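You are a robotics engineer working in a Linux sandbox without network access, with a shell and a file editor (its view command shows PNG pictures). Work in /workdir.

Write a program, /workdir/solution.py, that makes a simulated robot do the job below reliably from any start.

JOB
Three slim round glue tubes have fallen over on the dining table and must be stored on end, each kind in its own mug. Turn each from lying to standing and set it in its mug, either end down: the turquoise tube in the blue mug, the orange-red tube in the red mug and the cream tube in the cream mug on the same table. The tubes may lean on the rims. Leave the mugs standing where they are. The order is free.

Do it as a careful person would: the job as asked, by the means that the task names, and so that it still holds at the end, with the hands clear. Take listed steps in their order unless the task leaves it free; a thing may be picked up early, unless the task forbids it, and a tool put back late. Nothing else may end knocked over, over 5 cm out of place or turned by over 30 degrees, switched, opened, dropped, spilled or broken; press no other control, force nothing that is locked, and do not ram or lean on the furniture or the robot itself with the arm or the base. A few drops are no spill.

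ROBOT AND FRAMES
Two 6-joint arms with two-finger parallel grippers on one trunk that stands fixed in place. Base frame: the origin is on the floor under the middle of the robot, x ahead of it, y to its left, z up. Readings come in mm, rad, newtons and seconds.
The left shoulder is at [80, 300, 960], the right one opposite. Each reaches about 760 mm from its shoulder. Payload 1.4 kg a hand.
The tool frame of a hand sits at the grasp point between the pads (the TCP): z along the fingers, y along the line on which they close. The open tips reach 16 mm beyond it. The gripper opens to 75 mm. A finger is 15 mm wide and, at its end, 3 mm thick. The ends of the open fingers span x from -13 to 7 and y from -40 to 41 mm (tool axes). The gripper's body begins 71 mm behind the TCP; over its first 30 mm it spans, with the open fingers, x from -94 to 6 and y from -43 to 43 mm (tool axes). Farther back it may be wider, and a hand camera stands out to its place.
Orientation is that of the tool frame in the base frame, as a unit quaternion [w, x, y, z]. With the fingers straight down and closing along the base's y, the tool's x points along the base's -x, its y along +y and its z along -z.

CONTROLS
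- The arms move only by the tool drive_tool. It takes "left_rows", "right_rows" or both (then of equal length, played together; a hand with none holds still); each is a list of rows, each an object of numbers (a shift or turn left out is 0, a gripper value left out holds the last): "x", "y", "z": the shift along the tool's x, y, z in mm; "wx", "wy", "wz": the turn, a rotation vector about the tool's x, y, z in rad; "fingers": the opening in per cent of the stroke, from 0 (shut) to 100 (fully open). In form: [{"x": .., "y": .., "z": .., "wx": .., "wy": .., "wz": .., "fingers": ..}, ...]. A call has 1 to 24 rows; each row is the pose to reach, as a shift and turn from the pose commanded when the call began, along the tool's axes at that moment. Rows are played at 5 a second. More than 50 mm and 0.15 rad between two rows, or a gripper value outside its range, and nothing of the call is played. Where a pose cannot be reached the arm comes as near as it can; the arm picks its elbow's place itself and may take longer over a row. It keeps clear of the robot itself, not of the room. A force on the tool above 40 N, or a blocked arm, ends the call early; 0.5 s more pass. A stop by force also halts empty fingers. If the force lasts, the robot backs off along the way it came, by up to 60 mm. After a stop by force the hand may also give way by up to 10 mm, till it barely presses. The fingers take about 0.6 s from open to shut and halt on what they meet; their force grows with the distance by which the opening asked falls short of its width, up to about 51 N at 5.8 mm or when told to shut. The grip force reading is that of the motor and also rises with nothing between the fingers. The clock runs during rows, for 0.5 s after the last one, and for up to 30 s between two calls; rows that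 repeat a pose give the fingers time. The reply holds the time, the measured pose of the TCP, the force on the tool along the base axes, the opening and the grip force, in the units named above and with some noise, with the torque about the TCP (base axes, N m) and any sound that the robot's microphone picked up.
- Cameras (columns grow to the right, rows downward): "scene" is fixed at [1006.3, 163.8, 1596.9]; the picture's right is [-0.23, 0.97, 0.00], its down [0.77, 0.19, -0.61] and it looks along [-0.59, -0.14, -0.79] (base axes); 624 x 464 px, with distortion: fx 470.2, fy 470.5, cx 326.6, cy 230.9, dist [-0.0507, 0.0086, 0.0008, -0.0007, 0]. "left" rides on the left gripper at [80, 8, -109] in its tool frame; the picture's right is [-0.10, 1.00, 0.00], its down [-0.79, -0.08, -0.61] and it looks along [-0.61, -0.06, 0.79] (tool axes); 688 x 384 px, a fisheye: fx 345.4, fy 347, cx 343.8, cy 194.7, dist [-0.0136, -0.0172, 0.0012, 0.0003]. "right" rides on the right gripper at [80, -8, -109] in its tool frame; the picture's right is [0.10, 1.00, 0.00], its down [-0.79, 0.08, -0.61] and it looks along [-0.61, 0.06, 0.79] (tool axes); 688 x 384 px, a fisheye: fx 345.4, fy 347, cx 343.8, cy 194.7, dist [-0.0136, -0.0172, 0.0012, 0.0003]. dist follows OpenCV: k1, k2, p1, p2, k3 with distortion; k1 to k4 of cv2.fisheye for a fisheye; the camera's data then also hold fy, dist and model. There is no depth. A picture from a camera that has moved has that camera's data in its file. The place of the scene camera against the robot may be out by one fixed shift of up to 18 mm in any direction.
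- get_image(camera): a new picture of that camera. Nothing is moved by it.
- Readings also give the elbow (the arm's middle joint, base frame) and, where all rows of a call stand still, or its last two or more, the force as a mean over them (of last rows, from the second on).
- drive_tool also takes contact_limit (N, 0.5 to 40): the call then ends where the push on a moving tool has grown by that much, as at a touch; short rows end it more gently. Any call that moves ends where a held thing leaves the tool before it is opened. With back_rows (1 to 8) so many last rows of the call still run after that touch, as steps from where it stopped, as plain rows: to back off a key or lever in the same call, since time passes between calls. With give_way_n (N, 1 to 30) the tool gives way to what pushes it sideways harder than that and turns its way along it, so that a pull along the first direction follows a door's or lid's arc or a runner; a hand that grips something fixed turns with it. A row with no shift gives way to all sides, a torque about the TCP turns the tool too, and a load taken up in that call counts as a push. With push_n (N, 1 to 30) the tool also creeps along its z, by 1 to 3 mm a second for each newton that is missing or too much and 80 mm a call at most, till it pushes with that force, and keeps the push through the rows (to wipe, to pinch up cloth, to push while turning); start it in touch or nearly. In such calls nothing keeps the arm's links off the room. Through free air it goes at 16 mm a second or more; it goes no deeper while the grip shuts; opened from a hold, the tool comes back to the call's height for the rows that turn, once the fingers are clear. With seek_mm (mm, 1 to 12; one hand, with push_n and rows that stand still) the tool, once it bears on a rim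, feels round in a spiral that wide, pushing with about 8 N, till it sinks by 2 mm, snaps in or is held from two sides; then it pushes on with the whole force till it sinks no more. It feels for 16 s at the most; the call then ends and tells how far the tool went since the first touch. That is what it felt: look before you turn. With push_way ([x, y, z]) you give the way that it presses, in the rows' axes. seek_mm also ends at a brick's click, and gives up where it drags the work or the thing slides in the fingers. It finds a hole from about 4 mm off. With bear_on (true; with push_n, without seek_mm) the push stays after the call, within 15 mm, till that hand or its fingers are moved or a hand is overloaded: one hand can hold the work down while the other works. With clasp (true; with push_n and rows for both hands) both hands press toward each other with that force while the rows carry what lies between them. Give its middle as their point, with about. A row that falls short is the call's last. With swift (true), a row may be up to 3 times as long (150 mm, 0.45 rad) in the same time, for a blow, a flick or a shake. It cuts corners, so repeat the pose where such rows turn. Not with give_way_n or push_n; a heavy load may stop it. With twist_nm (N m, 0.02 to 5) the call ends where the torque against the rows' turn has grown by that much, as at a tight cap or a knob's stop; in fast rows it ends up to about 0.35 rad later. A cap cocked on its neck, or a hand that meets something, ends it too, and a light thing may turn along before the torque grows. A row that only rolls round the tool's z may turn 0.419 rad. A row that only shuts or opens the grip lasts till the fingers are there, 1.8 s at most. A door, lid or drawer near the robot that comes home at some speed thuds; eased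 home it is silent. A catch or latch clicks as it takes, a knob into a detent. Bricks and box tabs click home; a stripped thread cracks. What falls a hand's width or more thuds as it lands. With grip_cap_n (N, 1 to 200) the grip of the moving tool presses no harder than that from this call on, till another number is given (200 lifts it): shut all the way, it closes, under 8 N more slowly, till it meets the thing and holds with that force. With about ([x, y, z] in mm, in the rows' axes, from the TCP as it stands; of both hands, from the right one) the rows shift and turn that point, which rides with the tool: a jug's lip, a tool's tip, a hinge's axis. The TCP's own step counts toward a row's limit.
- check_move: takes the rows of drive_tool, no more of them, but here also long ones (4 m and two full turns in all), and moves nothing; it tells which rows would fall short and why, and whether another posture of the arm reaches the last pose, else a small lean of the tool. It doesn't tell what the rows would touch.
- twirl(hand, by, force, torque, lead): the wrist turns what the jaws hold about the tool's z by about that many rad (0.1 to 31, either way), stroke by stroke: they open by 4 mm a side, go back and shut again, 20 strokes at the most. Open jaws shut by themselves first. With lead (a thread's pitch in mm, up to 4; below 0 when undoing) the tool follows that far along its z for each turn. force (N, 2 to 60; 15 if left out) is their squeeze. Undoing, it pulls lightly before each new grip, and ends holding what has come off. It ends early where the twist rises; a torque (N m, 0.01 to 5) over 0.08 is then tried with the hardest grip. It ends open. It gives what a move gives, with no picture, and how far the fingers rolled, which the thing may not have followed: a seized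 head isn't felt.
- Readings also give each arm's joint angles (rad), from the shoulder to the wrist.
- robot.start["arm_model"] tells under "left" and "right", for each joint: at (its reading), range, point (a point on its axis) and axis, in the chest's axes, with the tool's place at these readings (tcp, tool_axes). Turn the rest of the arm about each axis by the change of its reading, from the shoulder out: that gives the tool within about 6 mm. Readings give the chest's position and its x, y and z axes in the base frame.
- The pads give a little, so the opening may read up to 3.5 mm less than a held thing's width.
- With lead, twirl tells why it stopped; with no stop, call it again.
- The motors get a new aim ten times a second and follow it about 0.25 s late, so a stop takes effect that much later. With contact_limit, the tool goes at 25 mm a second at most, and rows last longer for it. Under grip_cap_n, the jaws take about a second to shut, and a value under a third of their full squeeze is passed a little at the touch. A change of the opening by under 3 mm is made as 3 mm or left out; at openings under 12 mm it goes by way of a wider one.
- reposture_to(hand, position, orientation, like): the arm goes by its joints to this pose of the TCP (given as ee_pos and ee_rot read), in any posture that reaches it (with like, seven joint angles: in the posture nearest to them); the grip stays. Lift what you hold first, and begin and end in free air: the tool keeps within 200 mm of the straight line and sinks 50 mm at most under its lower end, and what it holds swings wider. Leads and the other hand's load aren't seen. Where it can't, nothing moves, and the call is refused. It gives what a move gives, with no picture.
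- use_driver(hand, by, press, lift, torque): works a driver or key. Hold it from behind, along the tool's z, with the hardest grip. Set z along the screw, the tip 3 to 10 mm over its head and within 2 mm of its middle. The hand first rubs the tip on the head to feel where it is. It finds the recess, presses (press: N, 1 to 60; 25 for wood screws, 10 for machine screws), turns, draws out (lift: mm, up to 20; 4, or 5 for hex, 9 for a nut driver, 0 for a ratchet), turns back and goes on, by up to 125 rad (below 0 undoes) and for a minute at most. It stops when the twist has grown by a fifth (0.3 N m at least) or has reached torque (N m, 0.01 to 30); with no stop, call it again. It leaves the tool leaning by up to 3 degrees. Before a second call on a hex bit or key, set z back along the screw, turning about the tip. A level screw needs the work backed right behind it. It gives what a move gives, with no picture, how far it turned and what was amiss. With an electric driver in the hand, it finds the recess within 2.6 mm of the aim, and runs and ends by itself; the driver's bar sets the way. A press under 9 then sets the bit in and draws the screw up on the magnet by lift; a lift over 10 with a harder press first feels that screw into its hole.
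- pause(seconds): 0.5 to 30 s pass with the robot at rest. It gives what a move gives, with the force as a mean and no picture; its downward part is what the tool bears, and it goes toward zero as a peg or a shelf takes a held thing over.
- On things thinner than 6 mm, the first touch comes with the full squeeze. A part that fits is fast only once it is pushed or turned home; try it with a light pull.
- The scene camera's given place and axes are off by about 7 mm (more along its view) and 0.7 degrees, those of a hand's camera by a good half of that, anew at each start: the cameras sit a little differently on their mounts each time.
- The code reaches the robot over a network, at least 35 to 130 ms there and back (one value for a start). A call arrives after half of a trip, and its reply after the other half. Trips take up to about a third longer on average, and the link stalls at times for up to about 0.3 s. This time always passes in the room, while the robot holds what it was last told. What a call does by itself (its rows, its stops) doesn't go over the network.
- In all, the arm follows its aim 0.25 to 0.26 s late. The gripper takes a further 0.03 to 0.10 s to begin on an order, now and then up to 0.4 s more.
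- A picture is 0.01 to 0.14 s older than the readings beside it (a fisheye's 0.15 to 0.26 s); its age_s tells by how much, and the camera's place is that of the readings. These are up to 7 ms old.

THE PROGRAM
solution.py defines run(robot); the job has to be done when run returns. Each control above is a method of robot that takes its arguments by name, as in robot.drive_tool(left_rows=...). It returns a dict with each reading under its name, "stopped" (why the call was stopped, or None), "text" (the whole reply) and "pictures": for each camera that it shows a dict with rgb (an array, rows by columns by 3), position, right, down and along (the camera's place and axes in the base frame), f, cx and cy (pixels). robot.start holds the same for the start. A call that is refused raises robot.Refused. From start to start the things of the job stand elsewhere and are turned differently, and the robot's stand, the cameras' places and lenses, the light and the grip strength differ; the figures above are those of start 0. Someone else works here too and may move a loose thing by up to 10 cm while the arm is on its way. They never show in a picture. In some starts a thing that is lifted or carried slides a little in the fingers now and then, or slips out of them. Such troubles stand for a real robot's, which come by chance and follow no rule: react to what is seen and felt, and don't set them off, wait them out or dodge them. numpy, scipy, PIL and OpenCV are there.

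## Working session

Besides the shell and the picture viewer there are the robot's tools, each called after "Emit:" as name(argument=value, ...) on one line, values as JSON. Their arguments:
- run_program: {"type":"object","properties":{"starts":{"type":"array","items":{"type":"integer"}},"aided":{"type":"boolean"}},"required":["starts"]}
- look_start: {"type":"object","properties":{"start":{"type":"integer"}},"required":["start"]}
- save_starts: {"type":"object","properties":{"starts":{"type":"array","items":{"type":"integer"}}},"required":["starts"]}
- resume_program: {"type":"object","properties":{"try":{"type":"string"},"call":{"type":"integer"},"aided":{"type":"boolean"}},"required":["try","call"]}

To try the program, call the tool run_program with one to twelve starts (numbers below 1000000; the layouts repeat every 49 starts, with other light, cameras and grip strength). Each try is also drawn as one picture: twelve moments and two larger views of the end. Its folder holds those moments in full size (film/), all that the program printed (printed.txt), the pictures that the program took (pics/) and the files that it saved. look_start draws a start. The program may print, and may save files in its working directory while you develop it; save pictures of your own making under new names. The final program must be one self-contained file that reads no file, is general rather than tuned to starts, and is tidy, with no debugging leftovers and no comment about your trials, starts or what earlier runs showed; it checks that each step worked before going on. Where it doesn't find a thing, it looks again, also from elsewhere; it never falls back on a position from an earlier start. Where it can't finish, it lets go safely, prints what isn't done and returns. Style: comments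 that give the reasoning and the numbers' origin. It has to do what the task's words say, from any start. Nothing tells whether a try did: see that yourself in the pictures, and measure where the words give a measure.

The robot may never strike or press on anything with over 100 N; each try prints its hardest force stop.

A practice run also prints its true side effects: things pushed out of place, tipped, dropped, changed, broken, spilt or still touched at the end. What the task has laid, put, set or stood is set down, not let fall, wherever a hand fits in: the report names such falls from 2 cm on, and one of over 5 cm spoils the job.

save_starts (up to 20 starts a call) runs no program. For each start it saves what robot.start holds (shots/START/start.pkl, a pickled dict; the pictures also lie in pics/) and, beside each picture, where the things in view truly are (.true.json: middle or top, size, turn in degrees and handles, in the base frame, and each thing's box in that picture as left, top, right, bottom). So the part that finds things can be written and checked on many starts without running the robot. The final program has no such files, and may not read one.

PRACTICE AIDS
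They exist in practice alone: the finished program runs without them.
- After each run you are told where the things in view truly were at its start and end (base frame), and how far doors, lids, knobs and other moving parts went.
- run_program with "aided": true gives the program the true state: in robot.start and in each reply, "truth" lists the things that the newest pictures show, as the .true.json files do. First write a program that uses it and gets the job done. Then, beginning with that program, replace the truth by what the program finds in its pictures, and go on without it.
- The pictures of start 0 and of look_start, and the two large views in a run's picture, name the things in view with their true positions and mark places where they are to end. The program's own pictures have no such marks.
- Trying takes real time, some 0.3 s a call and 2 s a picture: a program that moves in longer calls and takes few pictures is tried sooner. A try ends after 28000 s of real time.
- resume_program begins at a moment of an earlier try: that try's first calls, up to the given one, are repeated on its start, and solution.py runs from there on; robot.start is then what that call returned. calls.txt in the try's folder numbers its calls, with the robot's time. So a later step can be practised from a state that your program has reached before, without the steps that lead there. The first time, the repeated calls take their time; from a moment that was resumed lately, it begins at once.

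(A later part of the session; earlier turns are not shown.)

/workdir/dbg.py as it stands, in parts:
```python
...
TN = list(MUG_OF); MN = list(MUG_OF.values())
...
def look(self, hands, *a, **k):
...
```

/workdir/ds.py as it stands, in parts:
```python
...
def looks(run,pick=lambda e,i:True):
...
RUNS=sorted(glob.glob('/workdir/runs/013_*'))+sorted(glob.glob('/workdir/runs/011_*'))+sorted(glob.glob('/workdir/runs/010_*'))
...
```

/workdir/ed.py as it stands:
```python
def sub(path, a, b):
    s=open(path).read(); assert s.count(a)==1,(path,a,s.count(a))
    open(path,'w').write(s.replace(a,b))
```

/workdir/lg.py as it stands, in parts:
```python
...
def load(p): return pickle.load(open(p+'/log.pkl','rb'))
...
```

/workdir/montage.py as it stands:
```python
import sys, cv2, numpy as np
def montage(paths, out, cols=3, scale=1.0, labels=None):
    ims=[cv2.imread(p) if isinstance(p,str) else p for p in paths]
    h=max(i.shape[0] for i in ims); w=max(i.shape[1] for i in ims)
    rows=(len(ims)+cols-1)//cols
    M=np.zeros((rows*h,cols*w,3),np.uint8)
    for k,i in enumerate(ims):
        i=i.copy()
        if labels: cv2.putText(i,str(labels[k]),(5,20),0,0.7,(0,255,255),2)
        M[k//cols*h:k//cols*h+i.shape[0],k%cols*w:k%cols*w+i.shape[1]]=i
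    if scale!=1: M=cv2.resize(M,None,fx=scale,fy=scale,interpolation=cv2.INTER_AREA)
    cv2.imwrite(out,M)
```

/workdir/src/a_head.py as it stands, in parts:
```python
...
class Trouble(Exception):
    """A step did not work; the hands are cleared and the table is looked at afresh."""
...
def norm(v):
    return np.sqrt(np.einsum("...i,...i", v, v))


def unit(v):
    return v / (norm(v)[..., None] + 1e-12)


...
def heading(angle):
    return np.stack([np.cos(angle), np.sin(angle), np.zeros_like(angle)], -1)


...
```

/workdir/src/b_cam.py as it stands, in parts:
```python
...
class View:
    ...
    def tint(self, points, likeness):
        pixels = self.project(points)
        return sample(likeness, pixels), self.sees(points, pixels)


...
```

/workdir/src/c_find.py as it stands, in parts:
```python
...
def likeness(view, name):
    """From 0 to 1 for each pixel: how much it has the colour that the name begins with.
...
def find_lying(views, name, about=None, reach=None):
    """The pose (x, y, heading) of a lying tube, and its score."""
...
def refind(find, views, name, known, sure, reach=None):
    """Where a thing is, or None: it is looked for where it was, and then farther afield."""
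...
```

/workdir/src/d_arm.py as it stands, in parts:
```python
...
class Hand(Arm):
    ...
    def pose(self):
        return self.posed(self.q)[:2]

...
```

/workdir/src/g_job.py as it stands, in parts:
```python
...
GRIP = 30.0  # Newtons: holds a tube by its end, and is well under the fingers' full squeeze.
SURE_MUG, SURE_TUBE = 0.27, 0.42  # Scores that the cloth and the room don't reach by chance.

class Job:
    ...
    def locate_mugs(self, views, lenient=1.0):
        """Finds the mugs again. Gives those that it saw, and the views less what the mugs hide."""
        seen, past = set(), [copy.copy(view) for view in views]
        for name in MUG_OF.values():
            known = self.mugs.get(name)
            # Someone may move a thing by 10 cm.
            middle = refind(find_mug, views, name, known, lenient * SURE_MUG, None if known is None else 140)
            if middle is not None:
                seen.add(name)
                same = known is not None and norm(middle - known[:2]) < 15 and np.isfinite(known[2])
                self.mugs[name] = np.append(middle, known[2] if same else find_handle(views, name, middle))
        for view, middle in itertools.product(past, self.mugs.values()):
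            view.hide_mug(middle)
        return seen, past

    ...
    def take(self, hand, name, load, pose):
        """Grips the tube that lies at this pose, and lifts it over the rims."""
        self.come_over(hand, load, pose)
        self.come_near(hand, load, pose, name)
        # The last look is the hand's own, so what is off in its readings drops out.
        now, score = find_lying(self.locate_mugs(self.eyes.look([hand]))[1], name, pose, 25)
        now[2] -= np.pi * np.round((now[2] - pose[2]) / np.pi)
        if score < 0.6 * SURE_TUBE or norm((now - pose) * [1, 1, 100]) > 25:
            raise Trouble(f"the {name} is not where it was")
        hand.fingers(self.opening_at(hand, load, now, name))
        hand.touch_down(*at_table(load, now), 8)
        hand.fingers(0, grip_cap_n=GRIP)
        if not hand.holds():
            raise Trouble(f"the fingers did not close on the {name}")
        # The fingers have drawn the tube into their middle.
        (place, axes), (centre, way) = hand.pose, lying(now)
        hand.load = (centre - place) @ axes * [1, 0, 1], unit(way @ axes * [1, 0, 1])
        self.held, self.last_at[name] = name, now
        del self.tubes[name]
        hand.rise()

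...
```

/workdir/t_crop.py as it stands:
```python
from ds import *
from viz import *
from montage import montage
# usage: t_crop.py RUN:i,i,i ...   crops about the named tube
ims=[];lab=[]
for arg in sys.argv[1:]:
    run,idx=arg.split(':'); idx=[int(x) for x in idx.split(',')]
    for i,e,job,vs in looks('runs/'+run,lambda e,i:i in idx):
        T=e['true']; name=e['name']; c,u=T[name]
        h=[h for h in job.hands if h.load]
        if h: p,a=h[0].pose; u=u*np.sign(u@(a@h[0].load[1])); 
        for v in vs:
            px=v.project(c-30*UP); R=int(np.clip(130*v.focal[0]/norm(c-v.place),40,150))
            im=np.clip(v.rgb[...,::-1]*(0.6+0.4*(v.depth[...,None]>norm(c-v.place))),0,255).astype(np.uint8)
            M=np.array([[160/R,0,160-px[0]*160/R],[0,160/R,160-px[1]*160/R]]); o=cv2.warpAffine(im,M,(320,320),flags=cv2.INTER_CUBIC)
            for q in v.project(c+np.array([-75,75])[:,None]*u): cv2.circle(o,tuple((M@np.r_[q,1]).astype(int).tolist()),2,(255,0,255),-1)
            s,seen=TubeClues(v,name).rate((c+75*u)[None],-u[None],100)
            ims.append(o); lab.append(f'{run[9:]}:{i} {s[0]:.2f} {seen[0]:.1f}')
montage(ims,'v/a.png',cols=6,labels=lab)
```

View /workdir/runs/015_start26/film.png

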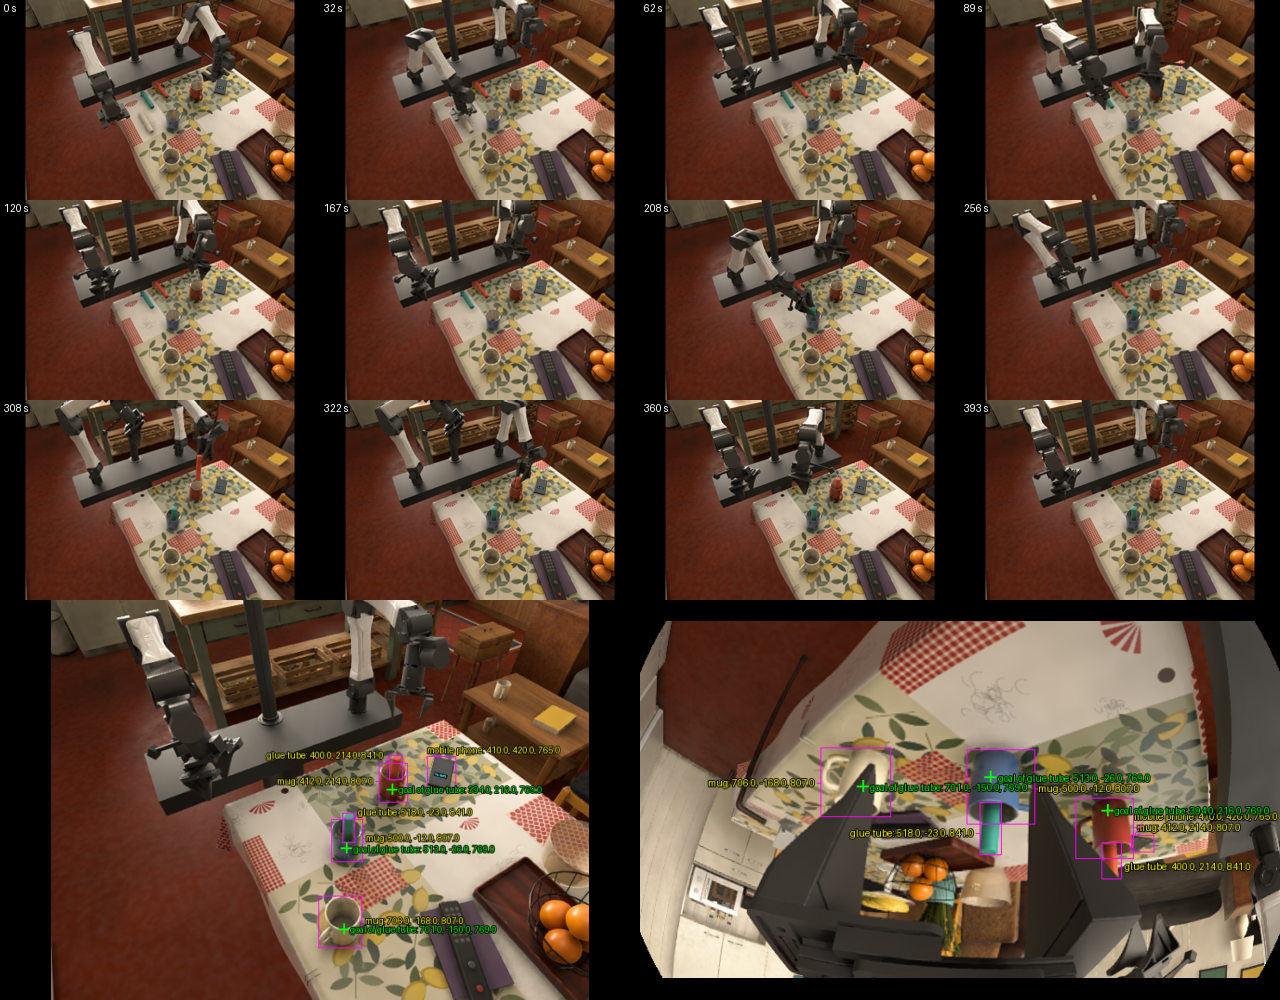

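```bash
cd /workdir && export OMP_NUM_THREADS=1 OPENBLAS_NUM_THREADS=1; sed -i "s#^RUNS=.*#RUNS=sorted(glob.glob('/workdir/runs/015_*'))+sorted(glob.glob('/workdir/runs/014_*'))+sorted(glob.glob('/workdir/runs/013_*'))+sorted(glob.glob('/workdir/runs/011_*'))#" ds.py; (python ds.py 0 > /dev/null & python ds.py 1 >/dev/null; wait); cat > t_take.py <<'EOF'
from ds import *
import time
S=[]
for run in RUNS[int(sys.argv[1]):32:2]:
    for i,e,job,vs in looks(run,lambda e,i:e['tag'][-1]=='take' and i<30):
        name=e['name']; T=e['true']; c,u=T[name]; pose=e['tubes'][name]; past=job.locate_mugs(vs)[1]
        if name!='cream tube' and i%3 and norm(c[:2]-pose[:2])<15: continue
        now,score=find_lying(past,name,pose,25); moved=norm(c[:2]-pose[:2]); t=time.time()
        far,best=find_lying(past,name,pose,130); t=time.time()-t
        if moved>15: print(run[5+9:],i,name[:4],'moved %.0f near %.2f wide %.2f err %.0f'%(moved,score,best,norm(far[:2]-c[:2])),flush=True); continue
        d=heading(pose[2])*[1,1,0]
        part=[find_lying(past,name,pose+k*d,25)[1] for k in (-70,70)]
        S.append((name,score,best,norm(far[:2]-now[:2]),max(part),t))
        if norm(far[:2]-now[:2])>6: print(run[14:],i,name[:4],'near %.2f wide %.2f off %.0f'%(score,best,norm(far[:2]-now[:2])))
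for n in TN:
    A=np.array([s[1:] for s in S if s[0]==n]); np.set_printoptions(precision=2); print(n[:4],len(A),'true',np.percentile(A[:,0],[0,10,50]),'partial',np.percentile(A[:,3],[50,90,100]),'margin',np.percentile(A[:,0]-A[:,3],[0,10,50]),'t',A[:,4].mean().round(1))
EOF
(timeout 400 python t_take.py 0 > o1.txt 2>&1 & timeout 400 python t_take.py 1; wait); cat o1.txt
```

```text
015_start45 5 crea moved 87 near 0.35 wide 0.69 err 6
014_start32 2 crea moved 57 near 0.22 wide 0.49 err 1
013_start16 2 crea moved 67 near 0.14 wide 0.33 err 6
013_start20 18 oran moved 81 near -1.00 wide 0.42 err 1
turq 10 true [0.5  0.51 0.56] partial [0.47 0.54 0.57] margin [0.01 0.03 0.08] t 0.2
oran 9 true [0.49 0.49 0.52] partial [0.48 0.54 0.56] margin [0.01 0.02 0.06] t 0.2
crea 28 true [0.3  0.36 0.5 ] partial [0.34 0.43 0.45] margin [0.05 0.07 0.12] t 0.3
015_start48 16 oran moved 97 near -1.00 wide 0.48 err 3
015_start56 2 crea moved 77 near 0.17 wide 0.52 err 5
014_start35 2 crea moved 89 near 0.17 wide 0.53 err 5
014_start37 12 turq moved 82 near -1.00 wide 0.48 err 4
013_start22 2 crea moved 72 near 0.16 wide 0.32 err 3
turq 8 true [0.5  0.51 0.54] partial [0.49 0.53 0.54] margin [0.02 0.02 0.05] t 0.2
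oran 5 true [0.54 0.54 0.55] partial [0.45 0.51 0.53] margin [0.01 0.04 0.1 ] t 0.2
crea 33 true [0.38 0.41 0.51] partial [0.38 0.55 0.58] margin [-0.01  0.02  0.11] t 0.3
```

```bash
cd /workdir && export OMP_NUM_THREADS=1 OPENBLAS_NUM_THREADS=1; python - <<'EOF'
from ed import sub
sub('src/g_job.py','''        # The last look is the hand's own, so what is off in its readings drops out.
        now, score = find_lying(self.locate_mugs(self.eyes.look([hand]))[1], name, pose, 25)
        now[2] -= np.pi * np.round((now[2] - pose[2]) / np.pi)
        if score < 0.6 * SURE_TUBE or norm((now - pose) * [1, 1, 100]) > 25:
            raise Trouble(f"the {name} is not where it was")
''','''        # The last look is the hand's own, so what is off in its readings drops out. It has only one
        # end in sight, and searches widely: a tube moved along itself half fits its old place too.
        now, score = find_lying(self.locate_mugs(self.eyes.look([hand]))[1], name, pose, MOVED)
        if score < 0.6 * SURE_TUBE:
            raise Trouble(f"the {name} is not to be seen under the hand")
        now[2] -= np.pi * np.round((now[2] - pose[2]) / np.pi)
        self.last_at[name] = now
        if norm((now - pose) * [1, 1, 100]) > 25:
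            raise Trouble(f"the {name} is not where it was")
''')
sub('src/g_job.py','''        self.held, self.last_at[name] = name, now
''','''        self.held = name
''')
sub('src/g_job.py','''            # Someone may move a thing by 10 cm.
            middle = refind(find_mug, views, name, known, lenient * SURE_MUG, None if known is None else 140)
''','''            middle = refind(find_mug, views, name, known, lenient * SURE_MUG, None if known is None else MOVED)
''')
sub('src/g_job.py','''SURE_MUG, SURE_TUBE =''','''MOVED = 130.0  # Someone may move a thing by 10 cm; this far from its old place it is looked for.
SURE_MUG, SURE_TUBE =''')
EOF
python - <<'EOF'
from ds import *
for s in (43,44,45):
    L=pickle.load(open(f'runs/015_start{s}/log.pkl','rb'))['log']
    print(s,[(i,e['name'][:4]) for i,e in enumerate(L) if 'sight_load' in e['tag']], [(i,e['n'],e['tag'][-1]) for i,e in enumerate(L) if e['n']==62])
EOF
python t_crop.py 015_start43:3,4,5,6 015_start44:3,4,5,10,11
```

```text
43 [(3, 'crea'), (4, 'crea'), (5, 'crea'), (6, 'crea'), (11, 'turq'), (12, 'turq'), (17, 'oran'), (18, 'oran'), (19, 'oran')] []
44 [(3, 'crea'), (4, 'crea'), (5, 'crea'), (10, 'turq'), (11, 'turq'), (12, 'turq'), (13, 'turq'), (18, 'oran'), (19, 'oran')] [(7, 62, 'survey')]
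45 [(13, 'crea'), (14, 'crea'), (19, 'turq'), (20, 'turq'), (21, 'turq'), (22, 'turq'), (28, 'oran'), (29, 'oran')] [(8, 62, 'take')]
```

View /workdir/v/a.png

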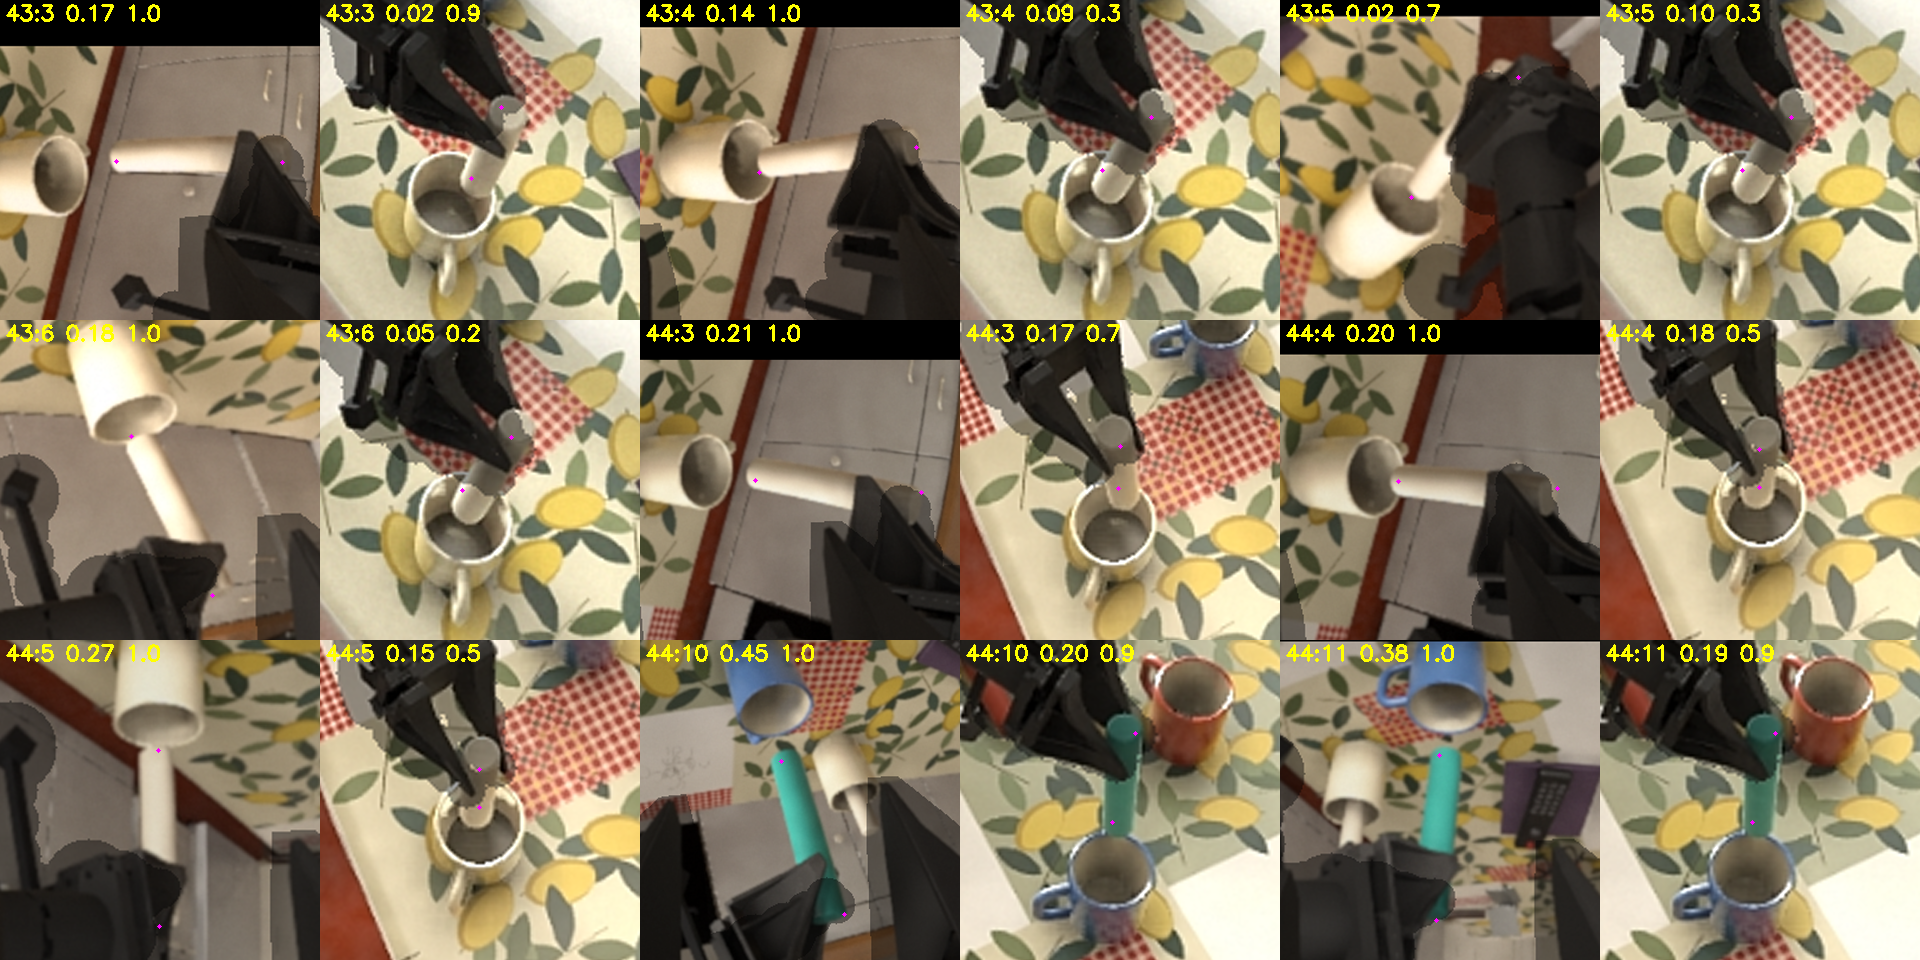

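```bash
cd /workdir && export OMP_NUM_THREADS=1 OPENBLAS_NUM_THREADS=1; cat > t_col.py <<'EOF'
from ds import *
A={}
for run in RUNS[int(sys.argv[1]):32:2]:
    for i,e,job,vs in looks(run,lambda e,i:'sight_load' in e['tag'] and e['name']!='cream tube' and i%2):
        name=e['name']; h=[h for h in job.hands if h.load][0]; T=e['true']; c,u=T[name]; p,a=h.pose; u=u*np.sign(u@(a@h.load[1]))
        if norm(c-p)>100: continue
        d=np.mean([e['mugs'][m][:2]-T[m][:2] for m in MN],0); c=c+np.r_[d,0]
        for k,v in zip('hs',vs):
            side=unit(np.cross(u,c-v.place)); P=np.concatenate([c+np.linspace(-15,62,8)[:,None]*u+s*side for s in (-7,0,7)])
            col,seen=v.tint(P,v.colour); lk=v.tint(P,likeness(v,name).astype(np.float32))[0]
            if seen.sum()>8: A.setdefault((name[:4],k),[]).append(np.r_[np.median(col[seen],0),lk[seen].mean()])
np.set_printoptions(precision=2)
for k in sorted(A):
    B=np.array(A[k]); print(k,len(B),*np.percentile(B,[0,15,50,85,100],0).T,'worst',B[B[:,3].argsort()[:2]].ravel())
EOF
(python t_col.py 0 > o1.txt 2>&1 & python t_col.py 1; wait); cat o1.txt
```

```text
('oran', 'h') 20 [-0.9  -0.72 -0.42 -0.28  0.07] [0.45 0.69 0.77 0.81 0.83] [0.12 0.25 0.28 0.31 0.34] [0.6  0.83 0.88 0.94 0.99] worst [-0.13  0.45  0.16  0.6   0.07  0.49  0.12  0.75]
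('oran', 's') 19 [-1.03 -0.99 -0.88 -0.7  -0.65] [0.71 0.75 0.77 0.8  0.84] [0.18 0.23 0.27 0.31 0.34] [0.78 0.86 0.92 0.96 0.99] worst [-1.03  0.78  0.34  0.78 -1.    0.78  0.33  0.85]
('turq', 'h') 19 [-0.58 -0.46 -0.36 -0.22 -0.13] [-0.87 -0.84 -0.83 -0.81 -0.76] [-0.05 -0.01  0.02  0.04  0.05] [0.67 0.9  0.98 0.99 1.  ] worst [-0.41 -0.76  0.04  0.67 -0.33 -0.81  0.04  0.86]
('turq', 's') 19 [-1.03 -0.95 -0.88 -0.66 -0.59] [-0.73 -0.69 -0.58 -0.51 -0.44] [-0.03  0.03  0.09  0.11  0.11] [0.61 0.72 0.85 0.97 0.99] worst [-0.95 -0.44  0.11  0.61 -0.96 -0.5   0.11  0.67]
('oran', 'h') 15 [-0.87 -0.7  -0.33 -0.2  -0.11] [0.48 0.61 0.72 0.79 0.79] [0.16 0.2  0.25 0.29 0.31] [0.67 0.8  0.89 0.93 0.97] worst [-0.14  0.63  0.2   0.67 -0.22  0.48  0.16  0.7 ]
('oran', 's') 15 [-1.05 -0.98 -0.85 -0.66 -0.61] [0.66 0.75 0.77 0.79 0.81] [0.21 0.22 0.26 0.3  0.32] [0.75 0.84 0.9  0.94 0.97] worst [-0.86  0.66  0.23  0.75 -0.66  0.75  0.28  0.79]
('turq', 'h') 15 [-0.78 -0.37 -0.27 -0.13 -0.06] [-0.93 -0.87 -0.83 -0.77  0.01] [-0.07 -0.04  0.01  0.03  0.07] [0.38 0.89 0.91 0.97 1.  ] worst [-0.35  0.01  0.01  0.38 -0.06 -0.93 -0.07  0.78]
('turq', 's') 15 [-1.07 -0.95 -0.75 -0.58 -0.43] [-0.76 -0.71 -0.56 -0.47 -0.12] [-0.01  0.02  0.06  0.11  0.13] [0.27 0.67 0.78 0.98 0.99] worst [-0.61 -0.12  0.09  0.27 -0.76 -0.4   0.05  0.54]
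```

```bash
cd /workdir && awk 'length>120{print FILENAME":"FNR": "$0}' src/*.py; python -m pyflakes --version 2>/dev/null; python -m pycodestyle --version 2>/dev/null; sed -n 1,200p src/e_plan.py | sed -n '1,22p;48,66p'
```

```text
src/c_find.py:28:         tint = near(red, 0.025 + 0.09 * shade, 0.06) * near(yellow, 0.07 + 0.11 * shade, 0.11) * above(light, -1.2, -0.6)
src/c_find.py:118:         return np.concatenate([rim + MUG_RADIUS * heading(facing + s * spread) - np.outer(drops, UP) for s in shares], 1)
src/c_find.py:129:         ring = average(np.clip(top - within, -0.2, 1) * above(view.tint(rim + 29 * out, view.colour)[0][..., 1], -0.1, -0.02), seen)
src/e_plan.py:96:     corners = np.array([centre + along * way + across * np.cross(UP, way) for along in (-45, 45) for across in (-25, 25)])
src/e_plan.py:124:     """A posture, clear of the room, from which the hand's camera sees this spot well, and otherwise than these views."""
src/g_job.py:61:         """Points a free hand's camera at a spot from a new side, out of the way of these balls and of the scene camera."""


# A grip is the tube as the tool sees it: its centre, and its direction from the end that is to
# be on top. The long part lies on the camera's side, so that it hangs straight down once
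# the wrist has pitched up. A hand that leans back as it grips still points down a little then.
LEAN_BACK = np.radians(np.arange(-10, 31, 5))
# 85 mm of the tube go into the mug; gripped 30 mm from its top, the fingers stay 25 mm over the rim.
INSET = 30.0
APPROACH = 60.0  # From this height over its grip the hand's camera takes the last look at a tube.
OVER = RIM + 60.0  # Height of the TCP at which the hand comes to a tube, with all of it over the rims.
HOVER = RIM + 30.0 - MUG_FLOOR  # How far over its seat the tube waits: its foot 30 mm over the rim.
# Room to spare in mm, to things and to the joints' limits. The balls that stand for the hand
# are some mm too stout, so where nothing better is to be had, even a little less than none will do.
AMPLE, ENOUGH, TIGHTEST = 20.0, 2.0, -8.0


def grip(lean, inset):
    way = np.stack([np.cos(lean), np.zeros_like(lean), np.sin(lean)], -1)
    # With the fingertips on the table, the tube's axis lies 3 mm beyond the TCP.
    return (TUBE_LENGTH / 2 - inset)[..., None] * way + 3 * np.cross(way, [0, 1, 0]), way


    return place + drift, place + HOVER * UP, axes


def rate_table(hand, load, poses, room, opening=NARROW):
    """Room to spare for taking up or laying down a tube there."""
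    place, axes = at_table(load, poses)
    (low, low_ease), (high, high_ease) = (hand.solve(place + rise * UP, axes) for rise in (0, APPROACH))
    top = hand.raised(high, OVER)
    gaps = [room.gap(hand.balls(q, opening)) for q in (low, high, top)]
    return np.minimum(np.min([low_ease, high_ease, hand.ease(top)] + gaps, 0), AMPLE)


def plan_seat(hand, load, middle, room, stay=0.0):
    """Room to spare, bearing and lean of the best way to stand the load in a mug."""
    offset, lean = np.radians(pairs(np.arange(-60, 61, 10), np.arange(-10, 16, 5)))
    bearing = np.arctan2(*(middle[:2] - hand.points[0, :2])[::-1]) + offset
    seated, hovering, axes = at_mug([part[..., None, :] for part in load], middle, bearing, lean)
    (low, low_ease), (high, high_ease) = (hand.solve(place, axes) for place in (seated, hovering))
    gaps = [room.gap(hand.balls(q, OPEN), TABLE) for q in (low, (low + high) / 2, high)]
```

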